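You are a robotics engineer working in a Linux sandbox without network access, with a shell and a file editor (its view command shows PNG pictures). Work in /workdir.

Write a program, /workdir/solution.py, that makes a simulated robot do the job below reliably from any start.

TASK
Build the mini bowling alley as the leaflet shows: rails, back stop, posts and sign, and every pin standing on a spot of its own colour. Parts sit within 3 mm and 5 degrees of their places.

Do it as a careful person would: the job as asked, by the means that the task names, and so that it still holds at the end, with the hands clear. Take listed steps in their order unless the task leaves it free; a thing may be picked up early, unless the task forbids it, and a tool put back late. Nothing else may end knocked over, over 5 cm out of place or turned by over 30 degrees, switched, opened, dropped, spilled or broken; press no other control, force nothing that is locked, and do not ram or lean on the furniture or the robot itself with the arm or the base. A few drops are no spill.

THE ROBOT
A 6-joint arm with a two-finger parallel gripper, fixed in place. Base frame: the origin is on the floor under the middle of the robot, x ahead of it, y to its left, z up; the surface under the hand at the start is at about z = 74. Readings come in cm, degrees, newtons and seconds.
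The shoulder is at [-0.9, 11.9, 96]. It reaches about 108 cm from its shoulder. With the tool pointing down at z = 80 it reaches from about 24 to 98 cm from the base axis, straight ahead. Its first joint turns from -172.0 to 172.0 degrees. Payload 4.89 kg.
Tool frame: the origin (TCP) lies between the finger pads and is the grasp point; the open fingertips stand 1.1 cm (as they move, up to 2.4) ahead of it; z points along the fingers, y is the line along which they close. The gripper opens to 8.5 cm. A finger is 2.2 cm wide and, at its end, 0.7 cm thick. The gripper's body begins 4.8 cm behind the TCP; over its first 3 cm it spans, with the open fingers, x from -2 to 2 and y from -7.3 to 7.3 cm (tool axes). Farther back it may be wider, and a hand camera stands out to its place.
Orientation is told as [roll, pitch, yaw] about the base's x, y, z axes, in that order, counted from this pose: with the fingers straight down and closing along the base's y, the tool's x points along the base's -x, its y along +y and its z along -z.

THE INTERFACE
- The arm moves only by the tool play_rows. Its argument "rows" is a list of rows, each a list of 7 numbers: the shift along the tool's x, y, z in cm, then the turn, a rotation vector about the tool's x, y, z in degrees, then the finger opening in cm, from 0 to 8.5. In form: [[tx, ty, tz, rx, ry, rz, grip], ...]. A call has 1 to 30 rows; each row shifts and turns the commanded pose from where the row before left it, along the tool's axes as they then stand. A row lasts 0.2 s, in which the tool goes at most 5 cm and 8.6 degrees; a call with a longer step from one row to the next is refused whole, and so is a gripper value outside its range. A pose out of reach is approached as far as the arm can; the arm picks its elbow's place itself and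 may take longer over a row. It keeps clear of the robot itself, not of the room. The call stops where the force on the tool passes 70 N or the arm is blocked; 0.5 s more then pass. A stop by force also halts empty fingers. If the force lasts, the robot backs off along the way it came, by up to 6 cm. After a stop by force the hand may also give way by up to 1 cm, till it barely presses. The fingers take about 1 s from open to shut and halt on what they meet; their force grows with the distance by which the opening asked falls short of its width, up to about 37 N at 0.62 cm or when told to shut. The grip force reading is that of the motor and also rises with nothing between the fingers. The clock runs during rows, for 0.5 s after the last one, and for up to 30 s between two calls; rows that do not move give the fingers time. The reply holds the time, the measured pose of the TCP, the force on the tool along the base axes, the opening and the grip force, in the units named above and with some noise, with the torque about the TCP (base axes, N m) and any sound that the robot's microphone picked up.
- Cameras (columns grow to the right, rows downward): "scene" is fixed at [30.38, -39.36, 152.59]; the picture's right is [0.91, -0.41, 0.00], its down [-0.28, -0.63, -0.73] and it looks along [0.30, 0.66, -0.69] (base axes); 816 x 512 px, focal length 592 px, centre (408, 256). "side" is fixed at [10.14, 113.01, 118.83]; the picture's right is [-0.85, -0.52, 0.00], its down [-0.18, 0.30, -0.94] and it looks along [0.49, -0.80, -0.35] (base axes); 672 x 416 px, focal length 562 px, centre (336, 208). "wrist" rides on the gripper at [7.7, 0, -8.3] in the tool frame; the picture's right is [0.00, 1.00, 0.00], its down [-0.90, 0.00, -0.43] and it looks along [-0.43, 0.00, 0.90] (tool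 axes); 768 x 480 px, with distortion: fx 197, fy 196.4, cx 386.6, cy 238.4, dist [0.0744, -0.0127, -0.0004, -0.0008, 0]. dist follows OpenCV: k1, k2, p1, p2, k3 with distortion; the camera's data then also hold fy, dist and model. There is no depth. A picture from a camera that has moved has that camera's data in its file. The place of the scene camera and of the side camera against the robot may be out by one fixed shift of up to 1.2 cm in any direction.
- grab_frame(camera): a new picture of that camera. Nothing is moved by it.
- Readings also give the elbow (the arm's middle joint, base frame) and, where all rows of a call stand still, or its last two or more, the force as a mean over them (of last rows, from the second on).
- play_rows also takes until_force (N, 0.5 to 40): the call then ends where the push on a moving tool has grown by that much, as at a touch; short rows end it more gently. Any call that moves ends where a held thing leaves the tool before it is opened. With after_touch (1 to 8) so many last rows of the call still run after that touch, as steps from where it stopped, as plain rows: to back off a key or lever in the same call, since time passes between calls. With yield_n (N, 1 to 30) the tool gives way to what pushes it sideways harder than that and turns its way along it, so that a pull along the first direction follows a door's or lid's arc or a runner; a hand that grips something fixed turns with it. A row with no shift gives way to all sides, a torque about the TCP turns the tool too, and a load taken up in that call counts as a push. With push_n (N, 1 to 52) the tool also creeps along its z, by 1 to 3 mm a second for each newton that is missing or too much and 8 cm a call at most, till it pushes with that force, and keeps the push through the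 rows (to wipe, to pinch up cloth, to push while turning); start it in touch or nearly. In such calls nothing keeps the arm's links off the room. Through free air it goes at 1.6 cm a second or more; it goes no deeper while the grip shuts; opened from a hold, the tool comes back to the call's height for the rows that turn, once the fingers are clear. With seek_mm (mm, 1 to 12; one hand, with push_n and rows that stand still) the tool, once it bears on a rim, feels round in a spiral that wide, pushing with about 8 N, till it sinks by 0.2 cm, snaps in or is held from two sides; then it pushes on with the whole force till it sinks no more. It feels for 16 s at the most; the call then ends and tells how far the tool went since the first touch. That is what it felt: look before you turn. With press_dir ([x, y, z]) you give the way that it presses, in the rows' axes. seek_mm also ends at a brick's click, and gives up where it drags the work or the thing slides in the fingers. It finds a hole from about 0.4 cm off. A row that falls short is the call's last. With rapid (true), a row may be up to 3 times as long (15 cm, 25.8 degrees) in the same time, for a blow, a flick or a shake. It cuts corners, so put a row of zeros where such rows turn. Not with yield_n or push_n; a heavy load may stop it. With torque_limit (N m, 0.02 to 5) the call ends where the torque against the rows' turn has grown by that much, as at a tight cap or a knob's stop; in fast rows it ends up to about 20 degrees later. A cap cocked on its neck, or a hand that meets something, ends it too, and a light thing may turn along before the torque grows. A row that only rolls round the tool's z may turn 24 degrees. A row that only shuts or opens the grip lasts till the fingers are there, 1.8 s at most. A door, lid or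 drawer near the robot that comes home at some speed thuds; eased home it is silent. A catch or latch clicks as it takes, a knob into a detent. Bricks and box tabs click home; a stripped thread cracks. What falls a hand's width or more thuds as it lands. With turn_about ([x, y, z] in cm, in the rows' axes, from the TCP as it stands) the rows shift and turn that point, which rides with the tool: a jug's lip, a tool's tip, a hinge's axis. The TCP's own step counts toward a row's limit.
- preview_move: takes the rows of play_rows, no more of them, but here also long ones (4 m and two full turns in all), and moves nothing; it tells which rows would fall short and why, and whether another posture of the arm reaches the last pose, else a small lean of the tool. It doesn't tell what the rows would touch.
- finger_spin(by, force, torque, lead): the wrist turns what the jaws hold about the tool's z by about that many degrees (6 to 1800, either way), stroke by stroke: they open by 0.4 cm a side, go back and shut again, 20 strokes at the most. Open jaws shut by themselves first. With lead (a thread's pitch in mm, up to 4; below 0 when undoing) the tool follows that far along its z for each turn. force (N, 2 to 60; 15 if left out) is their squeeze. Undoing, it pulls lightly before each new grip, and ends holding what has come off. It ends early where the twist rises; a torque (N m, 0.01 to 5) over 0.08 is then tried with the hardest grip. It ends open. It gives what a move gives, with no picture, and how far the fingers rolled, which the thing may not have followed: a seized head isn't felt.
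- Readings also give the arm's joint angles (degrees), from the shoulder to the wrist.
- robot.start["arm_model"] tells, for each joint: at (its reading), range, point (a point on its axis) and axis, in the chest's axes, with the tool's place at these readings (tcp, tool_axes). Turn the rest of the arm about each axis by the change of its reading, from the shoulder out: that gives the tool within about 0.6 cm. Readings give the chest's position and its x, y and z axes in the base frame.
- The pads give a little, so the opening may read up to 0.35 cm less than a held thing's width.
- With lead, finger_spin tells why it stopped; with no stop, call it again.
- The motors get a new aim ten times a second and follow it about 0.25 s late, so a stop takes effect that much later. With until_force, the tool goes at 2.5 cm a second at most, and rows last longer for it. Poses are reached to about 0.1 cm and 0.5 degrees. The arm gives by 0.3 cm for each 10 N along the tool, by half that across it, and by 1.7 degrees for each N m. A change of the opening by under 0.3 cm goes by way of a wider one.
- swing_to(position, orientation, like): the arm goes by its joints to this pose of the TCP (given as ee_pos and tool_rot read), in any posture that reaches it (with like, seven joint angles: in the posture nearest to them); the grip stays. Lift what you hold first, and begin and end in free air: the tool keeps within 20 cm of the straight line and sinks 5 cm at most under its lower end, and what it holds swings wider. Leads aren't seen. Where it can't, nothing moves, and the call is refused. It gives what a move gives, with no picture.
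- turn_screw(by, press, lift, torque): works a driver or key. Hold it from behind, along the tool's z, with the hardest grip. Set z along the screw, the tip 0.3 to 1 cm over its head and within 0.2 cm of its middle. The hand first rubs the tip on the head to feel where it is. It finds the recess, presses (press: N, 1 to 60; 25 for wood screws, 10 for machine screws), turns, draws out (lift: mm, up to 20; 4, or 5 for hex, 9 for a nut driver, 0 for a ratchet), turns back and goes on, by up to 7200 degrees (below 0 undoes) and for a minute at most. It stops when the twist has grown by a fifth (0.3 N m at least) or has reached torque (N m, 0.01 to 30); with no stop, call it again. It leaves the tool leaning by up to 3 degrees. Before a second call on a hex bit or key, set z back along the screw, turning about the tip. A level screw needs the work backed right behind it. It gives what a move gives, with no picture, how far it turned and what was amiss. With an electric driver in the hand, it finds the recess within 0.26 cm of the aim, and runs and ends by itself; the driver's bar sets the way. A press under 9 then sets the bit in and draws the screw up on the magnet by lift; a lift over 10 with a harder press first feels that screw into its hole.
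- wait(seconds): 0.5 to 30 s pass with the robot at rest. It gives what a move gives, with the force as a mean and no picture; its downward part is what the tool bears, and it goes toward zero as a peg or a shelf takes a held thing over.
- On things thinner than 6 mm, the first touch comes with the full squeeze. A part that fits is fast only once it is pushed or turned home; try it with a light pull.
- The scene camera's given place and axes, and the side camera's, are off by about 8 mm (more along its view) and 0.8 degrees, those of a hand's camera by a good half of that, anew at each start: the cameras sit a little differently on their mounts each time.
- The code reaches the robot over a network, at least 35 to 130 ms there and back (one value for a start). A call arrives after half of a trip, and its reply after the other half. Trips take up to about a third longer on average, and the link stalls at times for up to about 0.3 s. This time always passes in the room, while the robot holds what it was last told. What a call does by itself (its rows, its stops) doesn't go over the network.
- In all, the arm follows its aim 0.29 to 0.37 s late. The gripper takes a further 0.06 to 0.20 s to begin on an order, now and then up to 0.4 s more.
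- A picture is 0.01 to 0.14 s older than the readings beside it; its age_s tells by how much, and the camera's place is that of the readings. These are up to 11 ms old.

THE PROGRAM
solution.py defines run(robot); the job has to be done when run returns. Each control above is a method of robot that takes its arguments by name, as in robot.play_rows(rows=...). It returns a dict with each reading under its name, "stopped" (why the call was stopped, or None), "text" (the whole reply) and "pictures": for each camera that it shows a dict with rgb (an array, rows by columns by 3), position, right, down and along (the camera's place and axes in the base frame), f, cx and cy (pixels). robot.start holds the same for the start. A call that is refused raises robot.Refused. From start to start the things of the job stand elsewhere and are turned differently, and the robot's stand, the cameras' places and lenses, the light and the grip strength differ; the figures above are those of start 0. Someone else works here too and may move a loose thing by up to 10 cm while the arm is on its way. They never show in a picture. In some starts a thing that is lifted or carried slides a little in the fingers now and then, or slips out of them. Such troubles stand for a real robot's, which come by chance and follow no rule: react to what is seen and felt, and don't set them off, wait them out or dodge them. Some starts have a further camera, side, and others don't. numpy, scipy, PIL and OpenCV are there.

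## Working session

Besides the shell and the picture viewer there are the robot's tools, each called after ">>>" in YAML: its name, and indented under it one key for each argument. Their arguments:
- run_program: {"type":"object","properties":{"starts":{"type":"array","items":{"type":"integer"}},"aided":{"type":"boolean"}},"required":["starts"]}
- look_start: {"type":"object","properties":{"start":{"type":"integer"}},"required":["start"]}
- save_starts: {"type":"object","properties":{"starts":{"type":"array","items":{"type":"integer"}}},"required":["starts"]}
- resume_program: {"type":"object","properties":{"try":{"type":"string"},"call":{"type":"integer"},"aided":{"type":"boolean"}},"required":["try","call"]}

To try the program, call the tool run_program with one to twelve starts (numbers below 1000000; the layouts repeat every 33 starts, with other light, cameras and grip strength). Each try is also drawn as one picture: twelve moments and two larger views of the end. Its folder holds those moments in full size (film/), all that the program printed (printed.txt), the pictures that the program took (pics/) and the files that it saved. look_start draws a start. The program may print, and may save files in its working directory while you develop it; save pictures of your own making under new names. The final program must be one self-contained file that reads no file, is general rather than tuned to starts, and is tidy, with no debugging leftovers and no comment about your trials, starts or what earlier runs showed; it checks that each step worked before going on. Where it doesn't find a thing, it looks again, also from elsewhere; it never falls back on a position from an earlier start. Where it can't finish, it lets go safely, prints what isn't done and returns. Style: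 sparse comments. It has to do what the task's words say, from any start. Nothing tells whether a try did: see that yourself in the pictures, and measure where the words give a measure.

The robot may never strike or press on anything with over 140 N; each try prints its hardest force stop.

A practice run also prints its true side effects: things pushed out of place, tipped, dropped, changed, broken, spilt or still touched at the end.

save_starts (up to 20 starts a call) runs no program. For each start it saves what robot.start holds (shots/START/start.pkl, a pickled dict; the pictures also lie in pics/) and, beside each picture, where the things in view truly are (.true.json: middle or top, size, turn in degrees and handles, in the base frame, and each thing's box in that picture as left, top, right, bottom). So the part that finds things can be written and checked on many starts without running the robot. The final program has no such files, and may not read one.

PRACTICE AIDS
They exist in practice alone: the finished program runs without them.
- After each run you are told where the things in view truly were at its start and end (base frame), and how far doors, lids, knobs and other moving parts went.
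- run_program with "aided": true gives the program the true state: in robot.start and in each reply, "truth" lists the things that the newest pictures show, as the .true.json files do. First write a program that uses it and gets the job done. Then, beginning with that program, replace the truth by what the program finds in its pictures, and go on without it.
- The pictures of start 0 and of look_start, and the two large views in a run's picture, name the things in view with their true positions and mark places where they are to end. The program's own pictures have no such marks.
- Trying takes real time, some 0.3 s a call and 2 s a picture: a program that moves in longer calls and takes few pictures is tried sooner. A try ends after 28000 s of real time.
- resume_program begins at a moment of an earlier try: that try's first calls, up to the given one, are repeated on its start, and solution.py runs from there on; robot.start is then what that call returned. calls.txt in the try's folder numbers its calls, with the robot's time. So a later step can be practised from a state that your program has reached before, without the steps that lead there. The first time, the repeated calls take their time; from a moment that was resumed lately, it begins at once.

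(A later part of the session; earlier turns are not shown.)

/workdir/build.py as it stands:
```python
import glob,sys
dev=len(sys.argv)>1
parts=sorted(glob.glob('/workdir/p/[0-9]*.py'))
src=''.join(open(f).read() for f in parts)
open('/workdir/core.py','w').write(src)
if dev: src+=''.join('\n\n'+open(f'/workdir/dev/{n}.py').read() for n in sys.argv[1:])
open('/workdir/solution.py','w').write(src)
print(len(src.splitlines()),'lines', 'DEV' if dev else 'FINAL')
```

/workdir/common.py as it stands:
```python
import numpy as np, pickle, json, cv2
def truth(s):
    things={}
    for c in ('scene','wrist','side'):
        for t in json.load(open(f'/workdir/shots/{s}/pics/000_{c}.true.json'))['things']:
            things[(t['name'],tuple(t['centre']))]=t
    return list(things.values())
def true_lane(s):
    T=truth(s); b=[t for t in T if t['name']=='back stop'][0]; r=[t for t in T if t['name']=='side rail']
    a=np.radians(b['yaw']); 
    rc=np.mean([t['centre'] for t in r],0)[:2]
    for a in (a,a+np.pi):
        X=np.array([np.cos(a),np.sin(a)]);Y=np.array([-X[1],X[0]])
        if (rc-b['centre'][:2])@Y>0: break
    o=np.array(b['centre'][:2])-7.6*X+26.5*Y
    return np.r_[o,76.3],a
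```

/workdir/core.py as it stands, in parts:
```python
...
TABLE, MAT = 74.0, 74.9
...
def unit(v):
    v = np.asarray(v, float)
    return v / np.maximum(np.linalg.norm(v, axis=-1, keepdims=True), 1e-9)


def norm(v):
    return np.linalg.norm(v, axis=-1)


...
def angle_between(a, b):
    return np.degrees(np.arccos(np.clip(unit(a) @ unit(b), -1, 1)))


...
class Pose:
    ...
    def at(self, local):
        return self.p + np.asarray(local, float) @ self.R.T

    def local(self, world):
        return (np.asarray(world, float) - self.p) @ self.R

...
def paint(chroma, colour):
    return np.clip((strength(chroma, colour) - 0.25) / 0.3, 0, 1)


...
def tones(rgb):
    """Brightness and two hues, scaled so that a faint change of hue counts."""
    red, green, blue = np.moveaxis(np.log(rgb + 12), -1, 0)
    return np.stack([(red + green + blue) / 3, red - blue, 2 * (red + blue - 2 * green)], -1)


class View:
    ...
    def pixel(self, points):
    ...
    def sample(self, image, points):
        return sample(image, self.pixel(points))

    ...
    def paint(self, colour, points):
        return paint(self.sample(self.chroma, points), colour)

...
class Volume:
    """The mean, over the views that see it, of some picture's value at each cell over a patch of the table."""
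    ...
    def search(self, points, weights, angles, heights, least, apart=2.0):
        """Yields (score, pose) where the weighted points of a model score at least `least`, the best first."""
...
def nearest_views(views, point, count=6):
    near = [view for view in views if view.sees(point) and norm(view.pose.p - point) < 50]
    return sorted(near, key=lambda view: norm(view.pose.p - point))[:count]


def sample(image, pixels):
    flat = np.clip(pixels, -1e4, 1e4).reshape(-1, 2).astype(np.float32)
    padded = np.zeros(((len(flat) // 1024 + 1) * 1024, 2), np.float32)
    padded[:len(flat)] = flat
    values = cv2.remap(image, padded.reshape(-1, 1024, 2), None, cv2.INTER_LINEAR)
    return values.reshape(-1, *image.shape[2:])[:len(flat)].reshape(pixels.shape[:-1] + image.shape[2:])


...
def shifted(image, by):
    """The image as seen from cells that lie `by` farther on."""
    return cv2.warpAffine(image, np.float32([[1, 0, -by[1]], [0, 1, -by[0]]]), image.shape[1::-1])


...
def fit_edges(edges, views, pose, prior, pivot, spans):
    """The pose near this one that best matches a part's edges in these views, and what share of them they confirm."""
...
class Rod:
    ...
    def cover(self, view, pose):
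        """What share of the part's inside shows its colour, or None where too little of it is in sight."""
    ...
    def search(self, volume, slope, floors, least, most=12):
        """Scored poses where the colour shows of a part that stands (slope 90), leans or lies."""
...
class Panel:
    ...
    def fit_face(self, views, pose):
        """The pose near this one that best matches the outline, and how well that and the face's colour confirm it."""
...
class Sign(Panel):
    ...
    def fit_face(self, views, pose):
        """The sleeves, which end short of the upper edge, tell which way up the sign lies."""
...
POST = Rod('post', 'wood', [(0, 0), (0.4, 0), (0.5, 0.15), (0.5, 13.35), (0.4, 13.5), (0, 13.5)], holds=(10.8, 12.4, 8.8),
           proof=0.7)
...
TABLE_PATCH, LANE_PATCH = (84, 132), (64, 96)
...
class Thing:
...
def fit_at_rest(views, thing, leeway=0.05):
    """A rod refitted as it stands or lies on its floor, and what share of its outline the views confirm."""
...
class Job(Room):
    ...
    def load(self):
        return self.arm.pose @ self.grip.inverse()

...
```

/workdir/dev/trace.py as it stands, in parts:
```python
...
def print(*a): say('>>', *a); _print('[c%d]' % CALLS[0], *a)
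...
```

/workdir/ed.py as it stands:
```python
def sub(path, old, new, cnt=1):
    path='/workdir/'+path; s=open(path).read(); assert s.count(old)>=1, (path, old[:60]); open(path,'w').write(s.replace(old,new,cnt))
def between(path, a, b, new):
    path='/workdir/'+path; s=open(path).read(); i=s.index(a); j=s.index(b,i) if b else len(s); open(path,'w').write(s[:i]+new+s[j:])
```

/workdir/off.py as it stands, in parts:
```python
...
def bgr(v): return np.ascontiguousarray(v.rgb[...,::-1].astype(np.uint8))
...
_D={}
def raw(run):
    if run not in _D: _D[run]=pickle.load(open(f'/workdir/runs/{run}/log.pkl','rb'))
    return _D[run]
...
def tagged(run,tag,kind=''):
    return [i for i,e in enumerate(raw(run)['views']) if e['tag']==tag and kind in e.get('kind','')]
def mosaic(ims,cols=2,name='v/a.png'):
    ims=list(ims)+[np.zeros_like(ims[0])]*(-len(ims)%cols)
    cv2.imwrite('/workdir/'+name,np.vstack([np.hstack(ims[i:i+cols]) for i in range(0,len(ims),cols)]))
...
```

View /workdir/v/a.png

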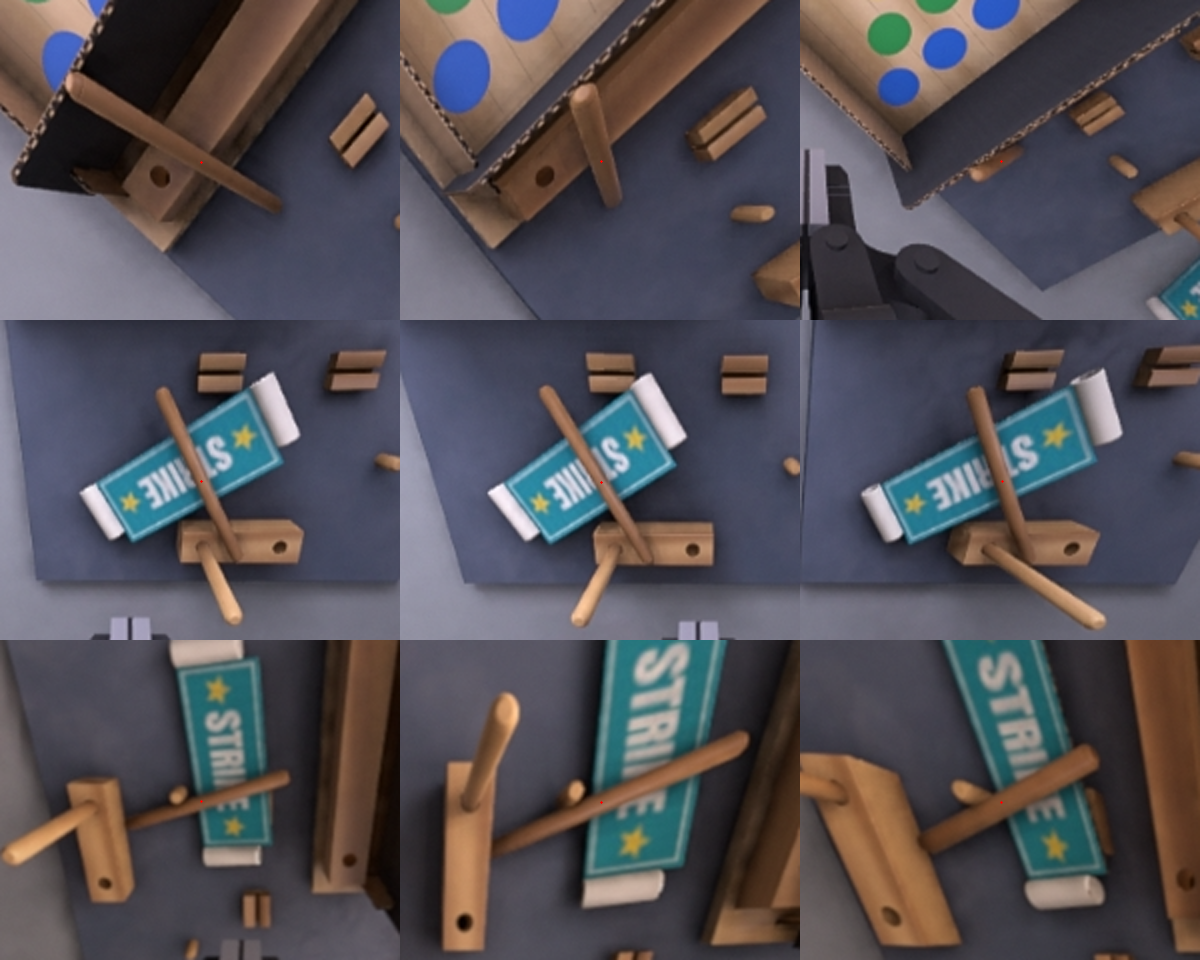

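```bash
cd /workdir; cat > e9.py <<'E'
from ed import sub as S, between as B
S('p/40_parts.py','''class Rod:
''','''def tone_edges(view, pose, points, runs, normals, span):
    """Those short stretches of an outline that are in sight, their normals, how far out an edge shows, and if it is a clean one."""
    t = np.arange(-span - 0.3, span + 0.31, 0.06)
    stretches = points[:, None] + runs[:, None] * np.linspace(-0.46, 0.46, 12)[:, None]
    pixels = view.pixel(pose.at(stretches[:, None] + (normals[:, None] * t[:, None])[:, :, None]))
    slope = uniform_filter1d(norm(np.gradient(tones(sample(view.rgb, pixels)).mean(2), axis=1)), 5, axis=1)
    best = np.argmax(np.minimum(slope, 0.05) * np.exp(-(t / (span + 0.2)) ** 2) + 0.01 * slope, 1)
    weight = slope ** 2 * (np.abs(t - t[best, None]) < 0.26) + 1e-14
    clean = slope[np.arange(len(best)), best] > 0.004 + 1.5 * np.percentile(slope, 20, axis=1)
    seen = sample(view.clear, pixels).min((1, 2)) > 0.99
    return points[seen], normals[seen], (weight @ t / weight.sum(1))[seen], clean[seen]


class Rod:
''')
B('p/40_parts.py','''        """The outline's stretches in sight, their normals, how far out from them an edge shows, and if it is a clean one."""
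''','''    def fit_face(self, views, pose):
        """The pose near this one that best matches the outline''','''        eye = pose.local(view.pose.p)
        normals = unit(np.cross(self.runs, self.outline - eye)) * np.sign(eye[1])
        found = tone_edges(view, pose, self.outline, self.runs, normals, span)
        return [part[np.abs(unit(found[0] - eye)[:, 1]) > 0.2] for part in found]

''')
E
python e9.py; python build.py log trace drop; cat > t84.py <<'E'
from off import *
from off import _D
import core,sys,pickle
def sweeps(run):
    idx=tagged(run,'sweep'); out=[[idx[0]]]
    for i in idx[1:]:
        if i==out[-1][-1]+1 and len(out[-1])<24: out[-1].append(i)
        else: out.append([i])
    return out
def truthposts(V):
    T={}
    for v in V:
        for t in v.truth or []:
            if 'post' in t['name']: T[tuple(np.round(np.array(t['centre'])/2))]=t
    return list(T.values())
if __name__=='__main__':
  for run in ['036_start38','036_start40','036_start49','034_start29','024_start5']:
    L=Pose(*raw(run)['lane'])
    for k,s in enumerate(sweeps(run)):
        T=truthposts([type('V',(),dict(truth=raw(run)['views'][i]['truth'])) for i in s])
        print(run,k,s[0],len(s),[(L.local(t['centre']).round(1).tolist(),t['tilt']) for t in T if t['tilt']>5])
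    _D.clear()
E
python t84.py
```

```text
2223 lines DEV
036_start38 0 6 24 []
036_start38 1 60 24 [([-4.7, -21.4, 3.8], 43)]
036_start38 2 90 24 [([-4.7, -21.4, 3.8], 43)]
036_start38 3 120 24 [([-4.7, -21.4, 3.8], 43)]
036_start38 4 151 24 [([-4.7, -21.4, 3.8], 43)]
036_start38 5 185 24 [([-4.7, -21.4, 3.8], 43)]
036_start38 6 209 24 [([-4.7, -21.4, 3.8], 43)]
036_start38 7 233 24 [([-4.7, -21.4, 3.8], 43)]
036_start38 8 261 24 [([-4.7, -21.4, 3.8], 43)]
036_start38 9 319 24 [([-4.7, -24.6, 1.9], 64)]
036_start40 0 6 23 []
036_start40 1 59 24 [([2.3, -33.2, 1.7], 84)]
036_start40 2 90 24 [([2.3, -33.2, 1.7], 84)]
036_start40 3 114 24 [([2.3, -33.2, 1.7], 84)]
036_start40 4 138 24 [([2.3, -33.2, 1.7], 84)]
036_start40 5 162 24 [([2.3, -33.2, 1.7], 84)]
036_start40 6 186 24 [([2.3, -33.2, 1.7], 84)]
036_start40 7 213 24 [([2.3, -33.2, 1.7], 84)]
036_start40 8 237 24 [([2.3, -33.2, 1.7], 84)]
036_start40 9 268 24 [([2.3, -33.2, 1.7], 84)]
036_start40 10 372 24 [([2.2, -33.2, 1.7], 84)]
036_start49 0 6 24 []
036_start49 1 64 24 [([3.1, -30.8, 0.2], 80)]
036_start49 2 94 24 [([3.1, -30.8, 0.2], 80)]
036_start49 3 128 24 [([3.1, -30.8, 0.2], 80)]
036_start49 4 152 24 [([3.1, -30.8, 0.2], 80)]
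036_start49 5 176 24 [([3.1, -30.8, 0.2], 80)]
036_start49 6 200 24 [([3.1, -30.8, 0.2], 80)]
036_start49 7 224 24 [([3.1, -30.8, 0.2], 80)]
036_start49 8 248 24 [([3.1, -30.8, 0.2], 80)]
036_start49 9 358 24 [([3.2, -30.8, 0.2], 80)]
034_start29 0 6 23 []
034_start29 1 32 24 []
034_start29 2 74 24 []
034_start29 3 129 24 []
034_start29 4 164 24 [([2.5, -25.6, 1.7], 66)]
034_start29 5 188 24 [([2.5, -25.6, 1.7], 66)]
034_start29 6 212 24 [([2.5, -25.6, 1.7], 66)]
034_start29 7 236 24 [([2.5, -25.6, 1.7], 66)]
034_start29 8 260 24 [([2.5, -25.6, 1.7], 66)]
034_start29 9 284 24 [([2.5, -25.6, 1.7], 66)]
024_start5 0 6 24 []
024_start5 1 63 24 [([0.7, -27.4, -0.2], 84)]
024_start5 2 90 24 [([0.7, -27.4, -0.2], 84)]
024_start5 3 114 24 [([0.7, -27.4, -0.2], 84)]
```

```bash
cd /workdir; cat > t85.py <<'E'
from t84 import *
def contour(view, pose, span):
    eye = pose.local(view.pose.p); r=POST.radius
    across = unit(np.cross(Z, eye)); toward=np.cross(across,Z)
    axis = np.repeat(np.linspace(1.0, POST.length - 1.0, 8), 2)[:, None] * Z
    sides = np.tile([across, -across], (8, 1))
    ends = np.outer([0, POST.length], Z)
    out = unit(np.cross(ends - eye, across)); out *= np.sign(out[:, 2:]) * [[-1], [1]]
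    points = np.r_[axis + r * sides, np.repeat(ends + 0.35 * unit(out * [1, 1, 0]),2,0)]
    normals = np.r_[sides, np.repeat(out,2,0)]
    runs = np.r_[np.tile(1.5 * Z, (16, 1)), np.tile(0.4 * across, (4, 1))]
    return tone_edges(view, pose, points, runs, normals, span)
def fit2(views,pose,n=10,spans=(0.45,0.3,0.3)):
    vs=nearest_views(views,pose.at(6.75*Z),n)
    if len(vs)<3: return pose,0,0,0
    pose,s=fit_edges(contour,vs,pose,(1,1,1,8,8,1e-3),6.75*Z,spans)
    E=[contour(v,pose,0.3) for v in vs]
    P,N,O,C=map(np.concatenate,zip(*E)); ok=C&(np.abs(O)<0.13)
    e=[np.mean(ok[m]) if m.any() else 0 for m in (P[:,2]<0.1,P[:,2]>13.4)]
    cov=[POST.cover(v,pose) for v in vs]; cov=np.mean([c for c in cov if c is not None] or [0])
    return pose,s,cov,e
CASES=[('036_start38',1),('036_start38',2),('036_start38',3),('036_start38',9),('036_start40',1),('036_start40',5),('036_start49',1),('036_start49',2),('034_start29',4),('024_start5',1)]
if __name__=='__main__':
  for run,k in CASES:
    if run not in _D: _D.clear()
    V,L,_=load(run,idx=sweeps(run)[k]); t=[t for t in truthposts(V) if t['tilt']>5][0]
    wood=Volume(V,lambda view: paint(view.chroma,'wood'),L,TABLE_PATCH)
    t0=time.time(); R=[]
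    for slope in (0,10,20,31,43,56,70):
        for i,(s,p) in enumerate(POST.search(wood,slope,[TABLE,MAT,MAT+.8,L.p[2],L.p[2]+.8],0.35,20)):
            p1,s1=fit_at_rest(V,Thing(POST,p),0.6)
            if s1>0.15:
                p2,s2,cov,e=fit2(V,p1)
                R.append((s2*cov,s1,s2,cov,np.round(e,1),slope,i,p2))
    R.sort(key=lambda r:-r[0]); print(run,k,L.local(t['centre']),t['tilt'],len(R),'%.0fs'%(time.time()-t0))
    nt=nf=0
    for r in R:
        err=norm(r[-1].at(6.75*Z)-t['centre']); tr=err<3 and abs(min(angle_between(r[-1].z,Z),angle_between(r[-1].z,-Z))-t['tilt'])<5
        if (tr and nt<2) or (not tr and nf<3):
            print('   ','TRUE ' if tr else 'false','%.2f col%.2f tone%.2f cov%.2f'%r[:4],*r[4:7],L.local(r[-1].at(6.75*Z)).round(1),'t%.0f e%.1f'%(angle_between(r[-1].z,Z),err))
        nt+=tr; nf+=not tr
E
python t85.py
```

```text
Traceback (most recent call last):
  File "/workdir/t85.py", line 25, in <module>
    if run not in _D: _D.clear()
                  ^^
NameError: name '_D' is not defined
```

```bash
cd /workdir; sed -i '1a from off import _D' t85.py; python t85.py
```

```text
036_start38 1 [ -4.69 -21.35   3.79] 43 97 22s
    false 0.86 col0.68 tone0.86 cov1.00 [0.  0.3] 0 3 [21.9  1.5  3. ] t91 e35.1
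    false 0.84 col0.62 tone0.84 cov1.00 [0.  0.2] 31 3 [ 21.9 -14.7   3.1] t90 e27.4
    false 0.84 col0.74 tone0.84 cov1.00 [0. 0.] 20 6 [21.9 -0.4  3. ] t90 e33.8
    TRUE  0.81 col0.49 tone0.90 cov0.90 [0.9 1. ] 43 8 [ -4.7 -21.3   3.7] t42 e0.1
    TRUE  0.81 col0.40 tone0.90 cov0.90 [0.9 1. ] 56 19 [ -4.7 -21.3   3.7] t42 e0.1
036_start38 2 [ -4.69 -21.35   3.79] 43 117 16s
    false 0.87 col0.74 tone0.87 cov1.00 [0.  0.3] 20 2 [ 20.8 -13.6   4.6] t75 e26.6
    false 0.85 col0.84 tone0.85 cov1.00 [0. 0.] 31 6 [21.3  0.8  3.9] t65 e34.2
    false 0.82 col0.68 tone0.82 cov1.00 [0.  0.3] 56 4 [ 20.7 -12.6   4.7] t69 e26.9
036_start38 3 [ -4.69 -21.35   3.79] 43 79 22s
    TRUE  0.80 col0.48 tone0.88 cov0.91 [0.9 1. ] 43 0 [ -4.7 -21.2   3.8] t42 e0.1
    TRUE  0.80 col0.48 tone0.88 cov0.91 [0.9 1. ] 56 1 [ -4.7 -21.2   3.8] t42 e0.1
    false 0.60 col0.38 tone0.60 cov1.00 [0.  0.4] 20 1 [-10.5  13.6  -0.4] t90 e35.7
    false 0.60 col0.23 tone0.67 cov0.90 [1.  0.3] 10 9 [33.6 27.1  3.3] t74 e61.7
    false 0.60 col0.23 tone0.68 cov0.88 [0.1 0. ] 31 15 [10.7 12.9 -0.2] t90 e37.7
036_start38 9 [ -4.69 -24.6    1.89] 64 121 20s
    false 0.85 col0.86 tone0.85 cov1.00 [0.  0.3] 10 3 [21.3 -1.2  3.9] t80 e35.0
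    false 0.85 col0.86 tone0.85 cov1.00 [0.  0.5] 10 5 [ 22.7 -10.2   1.9] t85 e31.0
    false 0.85 col0.80 tone0.85 cov1.00 [0.  0.3] 20 6 [20.9  0.1  4.3] t75 e35.7
036_start40 1 [  2.35 -33.22   1.67] 84 80 27s
    TRUE  0.86 col0.72 tone0.88 cov0.98 [1.  0.8] 10 0 [  2.4 -33.2   1.7] t84 e0.0
    TRUE  0.86 col0.72 tone0.88 cov0.98 [1.  0.8] 20 0 [  2.4 -33.2   1.7] t84 e0.0
    false 0.57 col0.21 tone0.73 cov0.78 [0. 1.] 20 6 [ 22.  -19.1   2.8] t89 e24.3
    false 0.57 col0.24 tone0.73 cov0.78 [0. 1.] 10 5 [ 22.  -19.1   2.8] t89 e24.2
    false 0.55 col0.20 tone0.71 cov0.78 [1. 0.] 0 16 [ 22.  -19.1   2.8] t91 e24.2
036_start40 5 [  2.35 -33.22   1.67] 84 76 22s
    TRUE  0.87 col0.73 tone0.90 cov0.98 [1. 1.] 10 0 [  2.4 -33.2   1.6] t85 e0.1
    TRUE  0.87 col0.71 tone0.90 cov0.98 [1. 1.] 20 0 [  2.4 -33.2   1.6] t85 e0.1
    false 0.73 col0.33 tone0.78 cov0.95 [0.  0.8] 0 7 [ 21.9 -18.9   3. ] t91 e24.2
    false 0.70 col0.35 tone0.74 cov0.94 [0. 1.] 10 4 [ 21.9 -19.1   2.9] t91 e24.2
    false 0.70 col0.33 tone0.74 cov0.94 [1. 0.] 20 4 [ 21.9 -19.1   2.9] t89 e24.2
036_start49 1 [  3.14 -30.84   0.19] 80 87 24s
    TRUE  0.91 col0.84 tone0.93 cov0.98 [0.9 1. ] 10 1 [  3.2 -30.7   0.2] t79 e0.1
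    TRUE  0.91 col0.73 tone0.93 cov0.98 [1. 1.] 20 6 [  3.2 -30.6   0.2] t79 e0.2
    false 0.77 col0.51 tone0.81 cov0.96 [0.  0.3] 10 4 [22.7 -7.   3. ] t92 e30.9
    false 0.76 col0.54 tone0.79 cov0.96 [0.  0.2] 20 8 [22.6 -5.6  3.2] t86 e32.0
    false 0.76 col0.39 tone0.77 cov0.98 [0.  0.2] 10 12 [22.8 -0.5  3. ] t89 e36.2
036_start49 2 [  3.14 -30.84   0.19] 80 103 16s
    TRUE  0.93 col0.82 tone0.93 cov1.00 [1. 1.] 10 0 [  3.2 -30.8   0.2] t79 e0.1
    TRUE  0.93 col0.81 tone0.93 cov1.00 [1. 1.] 20 0 [  3.2 -30.8   0.2] t79 e0.1
    false 0.84 col0.62 tone0.84 cov1.00 [0.3 0. ] 20 12 [22.9  2.   3. ] t90 e38.5
    false 0.83 col0.78 tone0.83 cov1.00 [0.3 0. ] 31 4 [ 22.7 -13.4   3.1] t90 e26.4
    false 0.82 col0.77 tone0.82 cov1.00 [0. 0.] 20 7 [22.8 -5.7  3. ] t89 e32.0
034_start29 4 [  2.53 -25.57   1.65] 66 83 19s
    TRUE  0.85 col0.53 tone0.90 cov0.94 [0.9 0.2] 10 1 [  2.6 -26.4   1.3] t67 e0.9
    TRUE  0.80 col0.25 tone0.87 cov0.92 [0.7 0.2] 0 4 [  2.6 -26.1   1.5] t68 e0.6
    false 0.65 col0.33 tone0.72 cov0.90 [1. 0.] 20 9 [ 21.9 -18.8   3. ] t90 e20.6
    false 0.64 col0.33 tone0.72 cov0.89 [1. 0.] 0 17 [ 22.  -18.9   2.9] t90 e20.6
    false 0.64 col0.30 tone0.71 cov0.90 [1. 0.] 10 6 [ 22.  -18.9   2.9] t90 e20.6
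024_start5 1 [  0.68 -27.41  -0.21] 84 108 20s
    TRUE  0.86 col0.82 tone0.88 cov0.98 [1.  0.2] 0 12 [  0.7 -27.5  -0.1] t82 e0.1
    TRUE  0.85 col0.82 tone0.87 cov0.98 [1.  0.2] 10 7 [  0.7 -27.5  -0.1] t82 e0.1
    false 0.83 col0.72 tone0.83 cov1.00 [0. 0.] 20 3 [22.1 -2.7  3.1] t91 e32.8
    false 0.83 col0.60 tone0.83 cov1.00 [0.3 0. ] 20 8 [22.1  2.4  3. ] t89 e36.9
    false 0.82 col0.72 tone0.82 cov1.00 [0. 0.] 10 2 [22.1 -2.8  3.1] t89 e32.8
```

```bash
cd /workdir; cat > t86.py <<'E'
from t85 import *
from off import _D
for run,k in [('036_start38',k) for k in (1,2,3,4,5,6,9)]+[('034_start29',k) for k in (4,5,6)]:
    if run not in _D: _D.clear()
    V,L,_=load(run,idx=sweeps(run)[k]); t=[t for t in truthposts(V) if t['tilt']>5][0]
    wood=Volume(V,lambda view: paint(view.chroma,'wood'),L,TABLE_PATCH)
    out=[]
    for slope in (10,20,31,43,56):
        G=POST.search(wood,slope,[TABLE,MAT,MAT+.8,L.p[2],L.p[2]+.8],0.3,100)
        for i,(s,p) in enumerate(G):
            if norm(p.at(6.75*Z)-t['centre'])<3:
                p1,s1=fit_at_rest(V,Thing(POST,p),0.6)
                p2,s2,cov,e=fit2(V,p1); p3,s3,_,_=fit2(V,p,spans=(0.8,0.5,0.3,0.3))
                out.append('sl%d #%d/%d s%.2f e%.1f col%.2f tone%.2f(e%.1f) dir%.2f(e%.1f)'%(slope,i,len(G),s,norm(p.at(6.75*Z)-t['centre']),s1,s2,norm(p2.at(6.75*Z)-t['centre']),s3,norm(p3.at(6.75*Z)-t['centre'])))
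    print(run,k,t['tilt']); [print('    ',o) for o in out]
E
python t86.py
```

```text
036_start38 1 43
     sl20 #78/100 s0.37 e2.8 col0.11 tone0.32(e2.9) dir0.35(e2.9)
     sl20 #97/100 s0.34 e1.3 col0.15 tone0.31(e1.0) dir0.23(e1.1)
     sl31 #67/100 s0.40 e2.2 col0.08 tone0.28(e6.2) dir0.40(e2.9)
     sl31 #78/100 s0.38 e1.4 col0.22 tone0.34(e2.1) dir0.28(e1.3)
     sl43 #8/100 s0.52 e0.3 col0.49 tone0.90(e0.1) dir0.91(e0.1)
     sl43 #66/100 s0.38 e2.1 col0.11 tone0.31(e2.1) dir0.31(e2.1)
     sl43 #70/100 s0.37 e2.3 col0.15 tone0.28(e2.7) dir0.30(e2.2)
     sl56 #19/100 s0.48 e0.9 col0.40 tone0.90(e0.1) dir0.89(e0.1)
036_start38 2 43
     sl20 #96/100 s0.35 e2.5 col0.15 tone0.29(e2.7) dir0.32(e2.3)
     sl31 #88/100 s0.35 e2.6 col0.22 tone0.36(e2.4) dir0.35(e2.4)
     sl43 #59/100 s0.42 e2.7 col0.40 tone0.83(e0.1) dir0.75(e0.6)
     sl43 #98/100 s0.33 e2.9 col0.18 tone0.33(e3.1) dir0.33(e3.2)
     sl56 #72/100 s0.36 e0.9 col0.49 tone0.89(e0.1) dir0.88(e0.1)
036_start38 3 43
     sl10 #42/100 s0.42 e2.2 col0.06 tone0.27(e2.2) dir0.32(e2.1)
     sl20 #26/100 s0.44 e2.1 col0.06 tone0.28(e2.2) dir0.29(e2.2)
     sl31 #13/100 s0.49 e2.2 col0.13 tone0.41(e3.1) dir0.42(e1.9)
     sl31 #23/100 s0.46 e1.5 col0.35 tone0.88(e0.1) dir0.88(e0.2)
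     sl31 #75/100 s0.33 e2.9 col0.38 tone0.36(e3.4) dir0.38(e2.8)
     sl43 #0/100 s0.62 e0.3 col0.48 tone0.88(e0.1) dir0.87(e0.1)
     sl43 #12/100 s0.45 e2.6 col0.10 tone0.26(e2.5) dir0.29(e2.5)
     sl43 #30/100 s0.42 e2.3 col0.10 tone0.32(e2.8) dir0.32(e2.0)
     sl43 #68/100 s0.34 e2.7 col0.22 tone0.40(e3.1) dir0.23(e2.5)
     sl43 #80/100 s0.33 e2.2 col0.08 tone0.34(e2.1) dir0.34(e2.0)
     sl56 #1/100 s0.55 e0.4 col0.48 tone0.88(e0.1) dir0.88(e0.1)
     sl56 #36/100 s0.39 e2.8 col0.17 tone0.24(e2.5) dir0.27(e2.3)
     sl56 #45/100 s0.37 e2.7 col0.11 tone0.30(e2.9) dir0.28(e3.2)
036_start38 4 43
     sl20 #88/100 s0.36 e2.5 col0.20 tone0.37(e3.3) dir0.31(e2.6)
     sl31 #80/100 s0.37 e1.1 col0.54 tone0.90(e0.1) dir0.86(e0.2)
     sl31 #97/100 s0.33 e2.2 col0.12 tone0.29(e1.8) dir0.28(e1.7)
     sl31 #98/100 s0.33 e2.2 col0.12 tone0.36(e2.7) dir0.42(e1.9)
     sl43 #19/100 s0.49 e1.5 col0.53 tone0.90(e0.1) dir0.91(e0.1)
     sl56 #35/100 s0.44 e0.3 col0.53 tone0.90(e0.1) dir0.91(e0.1)
     sl56 #91/100 s0.34 e2.0 col0.08 tone0.33(e2.1) dir0.28(e1.8)
036_start38 5 43
     sl20 #18/100 s0.52 e0.7 col0.13 tone0.28(e0.9) dir0.31(e1.3)
     sl20 #56/100 s0.41 e2.2 col0.12 tone0.34(e2.8) dir0.32(e2.7)
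     sl31 #5/100 s0.54 e2.2 col0.10 tone0.43(e1.5) dir0.41(e2.3)
     sl31 #6/100 s0.54 e1.1 col0.10 tone0.47(e1.9) dir0.50(e1.5)
     sl43 #0/100 s0.63 e0.6 col0.43 tone0.89(e0.1) dir0.88(e0.2)
     sl43 #3/100 s0.53 e2.2 col0.12 tone0.41(e2.3) dir0.39(e2.4)
     sl43 #62/100 s0.38 e2.1 col0.16 tone0.39(e2.0) dir0.30(e2.5)
     sl56 #0/100 s0.56 e2.8 col0.27 tone0.70(e1.9) dir0.50(e2.8)
     sl56 #10/100 s0.47 e2.8 col0.17 tone0.40(e2.3) dir0.45(e1.9)
036_start38 6 43
     sl10 #21/100 s0.46 e2.4 col0.08 tone0.29(e1.8) dir0.25(e2.4)
     sl20 #7/100 s0.53 e2.4 col0.33 tone0.63(e4.6) dir0.29(e2.5)
     sl20 #14/100 s0.48 e1.9 col0.12 tone0.29(e1.9) dir0.24(e1.9)
     sl20 #31/100 s0.41 e2.1 col0.07 tone0.31(e2.5) dir0.28(e2.2)
     sl31 #0/100 s0.56 e2.7 col0.15 tone0.31(e3.3) dir0.24(e2.9)
     sl31 #8/100 s0.51 e2.2 col0.13 tone0.40(e2.6) dir0.45(e2.1)
     sl31 #12/100 s0.49 e2.5 col0.39 tone0.61(e4.7) dir0.42(e2.7)
     sl43 #0/100 s0.60 e0.3 col0.42 tone0.96(e0.0) dir0.96(e0.0)
     sl43 #2/100 s0.53 e1.9 col0.11 tone0.32(e1.4) dir0.32(e2.2)
     sl43 #16/100 s0.45 e2.7 col0.08 tone0.29(e2.3) dir0.28(e2.4)
     sl43 #31/100 s0.41 e2.0 col0.07 tone0.37(e2.0) dir0.35(e1.9)
     sl56 #0/100 s0.58 e0.8 col0.42 tone0.96(e0.0) dir0.90(e0.0)
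     sl56 #5/100 s0.47 e2.2 col0.17 tone0.39(e1.8) dir0.33(e2.2)
     sl56 #81/100 s0.33 e1.7 col0.13 tone0.40(e1.4) dir0.37(e1.3)
036_start38 9 64
     sl10 #83/100 s0.39 e0.9 col0.61 tone0.82(e0.1) dir0.83(e0.1)
     sl20 #32/100 s0.48 e0.8 col0.69 tone0.86(e0.0) dir0.83(e0.1)
     sl31 #26/100 s0.52 e0.4 col0.69 tone0.86(e0.0) dir0.86(e0.0)
034_start29 4 66
     sl10 #1/90 s0.67 e0.8 col0.53 tone0.90(e0.9) dir0.64(e0.6)
     sl10 #11/90 s0.50 e2.2 col0.19 tone0.45(e3.2) dir0.48(e1.8)
     sl20 #0/97 s0.74 e1.3 col0.50 tone0.76(e1.8) dir0.91(e0.5)
     sl20 #20/97 s0.45 e2.2 col0.20 tone0.45(e3.3) dir0.39(e2.0)
     sl20 #31/97 s0.42 e1.9 col0.15 tone0.54(e0.9) dir0.44(e1.8)
     sl31 #1/97 s0.69 e2.7 col0.50 tone0.76(e1.8) dir0.77(e1.9)
     sl43 #6/95 s0.52 e1.9 col0.22 tone0.46(e1.0) dir0.42(e2.1)
     sl43 #8/95 s0.49 e2.0 col0.49 tone0.73(e2.8) dir0.60(e1.2)
     sl56 #13/87 s0.44 e2.8 col0.17 tone0.55(e3.1) dir0.50(e3.1)
034_start29 5 66
     sl10 #1/87 s0.63 e0.8 col0.53 tone0.84(e0.5) dir0.82(e0.8)
     sl10 #22/87 s0.43 e2.2 col0.10 tone0.28(e2.1) dir0.34(e1.9)
     sl10 #23/87 s0.42 e2.9 col0.10 tone0.33(e2.9) dir0.32(e2.9)
     sl20 #0/78 s0.69 e1.3 col0.53 tone0.84(e0.5) dir0.83(e0.5)
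     sl20 #28/78 s0.41 e2.2 col0.09 tone0.29(e2.0) dir0.28(e2.1)
     sl20 #43/78 s0.37 e2.9 col0.09 tone0.38(e3.0) dir0.30(e2.8)
     sl31 #0/90 s0.65 e0.9 col0.53 tone0.96(e0.2) dir0.95(e0.1)
     sl43 #0/96 s0.52 e2.8 col0.27 tone0.68(e3.8) dir0.39(e2.7)
     sl56 #5/92 s0.47 e2.4 col0.22 tone0.47(e1.4) dir0.42(e1.8)
034_start29 6 66
     sl10 #13/99 s0.50 e1.2 col0.47 tone0.87(e0.5) dir0.85(e0.4)
     sl10 #51/99 s0.38 e2.2 col0.14 tone0.32(e3.7) dir0.31(e2.1)
     sl10 #71/99 s0.34 e2.6 col0.08 tone0.34(e3.1) dir0.33(e2.2)
     sl20 #0/100 s0.62 e1.3 col0.48 tone0.87(e0.4) dir0.87(e0.4)
     sl20 #55/100 s0.37 e2.2 col0.10 tone0.38(e3.4) dir0.32(e2.2)
     sl20 #81/100 s0.33 e2.4 col0.09 tone0.34(e3.2) dir0.34(e1.9)
     sl31 #0/100 s0.60 e0.5 col0.54 tone0.90(e0.3) dir0.90(e0.1)
     sl31 #78/100 s0.34 e2.8 col0.09 tone0.28(e3.6) dir0.30(e3.2)
     sl43 #6/100 s0.48 e2.3 col0.19 tone0.48(e3.7) dir0.47(e2.5)
```

```bash
cd /workdir; cat > t87.py <<'E'
from t85 import *
from off import _D
def strips(view,cap=0.04,sig=2.0):
    right,down=np.gradient(cv2.GaussianBlur(tones(view.rgb),(0,0),1.0),axis=(1,0))
    e=np.clip(np.sqrt((right**2+down**2).sum(-1))/cap-0.3,0,1)
    return paint(view.chroma,'wood')*cv2.GaussianBlur(e,(0,0),sig)
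def strips2(view,cap=0.04):
    t=cv2.GaussianBlur(tones(view.rgb),(0,0),1.0)
    best=0
    for a in range(0,180,30):
        d=np.array([np.cos(np.radians(a)),np.sin(np.radians(a))])*5.5
        best=np.maximum(best,np.minimum(norm(t-shifted(t,d)),norm(t-shifted(t,-d))))
    return paint(view.chroma,'wood')*np.clip(best/0.25,0,1)
if __name__=='__main__':
 for run,k in [('036_start38',k) for k in (1,2,4,9)]+[('034_start29',k) for k in (4,6)]+[('036_start40',1),('036_start49',2)]:
    if run not in _D: _D.clear()
    V,L,_=load(run,idx=sweeps(run)[k]); t=[t for t in truthposts(V) if t['tilt']>5][0]
    if k==1 and '38' in run:
        v=nearest_views(V,np.array(t['centre']))[0]; mosaic([bgr(v),cv2.cvtColor((255*strips(v)).astype(np.uint8),8),cv2.cvtColor((255*strips2(v)).astype(np.uint8),8)])
    print(run,k,t['tilt'])
    for f in (strips,strips2):
        t0=time.time(); wood=Volume(V,f,L,TABLE_PATCH); t1=time.time()
        out=[]
        for slope in (0,10,20,31,43,56):
            G=POST.search(wood,slope,[TABLE,MAT,MAT+.8,L.p[2],L.p[2]+.8],0.2,40)
            for i,(s,p) in enumerate(G):
                if norm(p.at(6.75*Z)-t['centre'])<3:
                    p3,s3,_,_=fit2(V,p,spans=(0.8,0.5,0.3,0.3))
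                    if s3>.6: out.append('sl%d #%d/%d s%.2f (%.2f e%.1f)'%(slope,i,len(G),s,s3,norm(p3.at(6.75*Z)-t['centre'])))
        print('    ',f.__name__,'%.0fs'%(t1-t0),' | '.join(out))
E
python t87.py
```

```text
036_start38 1 43
     strips 1s sl43 #3/40 s0.45 (0.79 e0.2) | sl56 #16/40 s0.38 (0.85 e0.1)
     strips2 4s sl43 #2/40 s0.45 (0.90 e0.1) | sl56 #7/40 s0.41 (0.85 e0.1)
036_start38 2 43
     strips 1s sl43 #32/40 s0.37 (0.76 e0.3) | sl56 #35/40 s0.33 (0.88 e0.1)
     strips2 4s sl43 #28/40 s0.38 (0.75 e0.6) | sl56 #30/40 s0.34 (0.88 e0.1)
036_start38 4 43
     strips 1s sl43 #18/40 s0.42 (0.91 e0.1)
     strips2 4s sl43 #17/40 s0.41 (0.91 e0.1) | sl56 #32/40 s0.35 (0.91 e0.1)
036_start38 9 64
     strips 1s sl20 #20/40 s0.43 (0.83 e0.1) | sl31 #12/40 s0.46 (0.86 e0.0)
     strips2 4s sl20 #12/40 s0.44 (0.83 e0.1) | sl31 #10/40 s0.46 (0.86 e0.0)
034_start29 4 66
     strips 1s sl0 #4/40 s0.47 (0.75 e1.2) | sl10 #1/40 s0.64 (0.64 e0.6) | sl20 #0/40 s0.71 (0.91 e0.5)
     strips2 4s sl0 #2/40 s0.56 (0.63 e0.5) | sl10 #0/40 s0.66 (0.64 e0.6) | sl20 #0/40 s0.73 (0.91 e0.5) | sl20 #7/40 s0.42 (0.71 e1.9)
034_start29 6 66
     strips 1s sl0 #18/40 s0.37 (0.69 e0.3) | sl10 #5/40 s0.45 (0.85 e0.4) | sl20 #0/40 s0.56 (0.87 e0.4) | sl31 #0/40 s0.54 (0.90 e0.1)
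     strips2 3s sl10 #2/40 s0.48 (0.85 e0.4) | sl20 #0/40 s0.60 (0.90 e0.3) | sl31 #0/40 s0.58 (0.90 e0.1)
036_start40 1 84
     strips 1s sl0 #0/40 s0.82 (0.88 e0.1) | sl10 #0/40 s0.81 (0.88 e0.1) | sl20 #0/40 s0.66 (0.88 e0.0) | sl31 #0/40 s0.58 (0.86 e0.1)
     strips2 4s sl0 #0/40 s0.83 (0.88 e0.1) | sl10 #0/40 s0.84 (0.88 e0.1) | sl20 #0/40 s0.69 (0.89 e0.1) | sl31 #0/40 s0.58 (0.86 e0.1)
036_start49 2 80
     strips 1s sl0 #1/40 s0.64 (0.95 e0.1) | sl10 #0/40 s0.78 (0.93 e0.1) | sl20 #0/40 s0.72 (0.95 e0.1)
     strips2 3s sl0 #1/40 s0.65 (0.62 e0.6) | sl10 #0/40 s0.79 (0.93 e0.1) | sl20 #0/40 s0.73 (0.95 e0.1)
```

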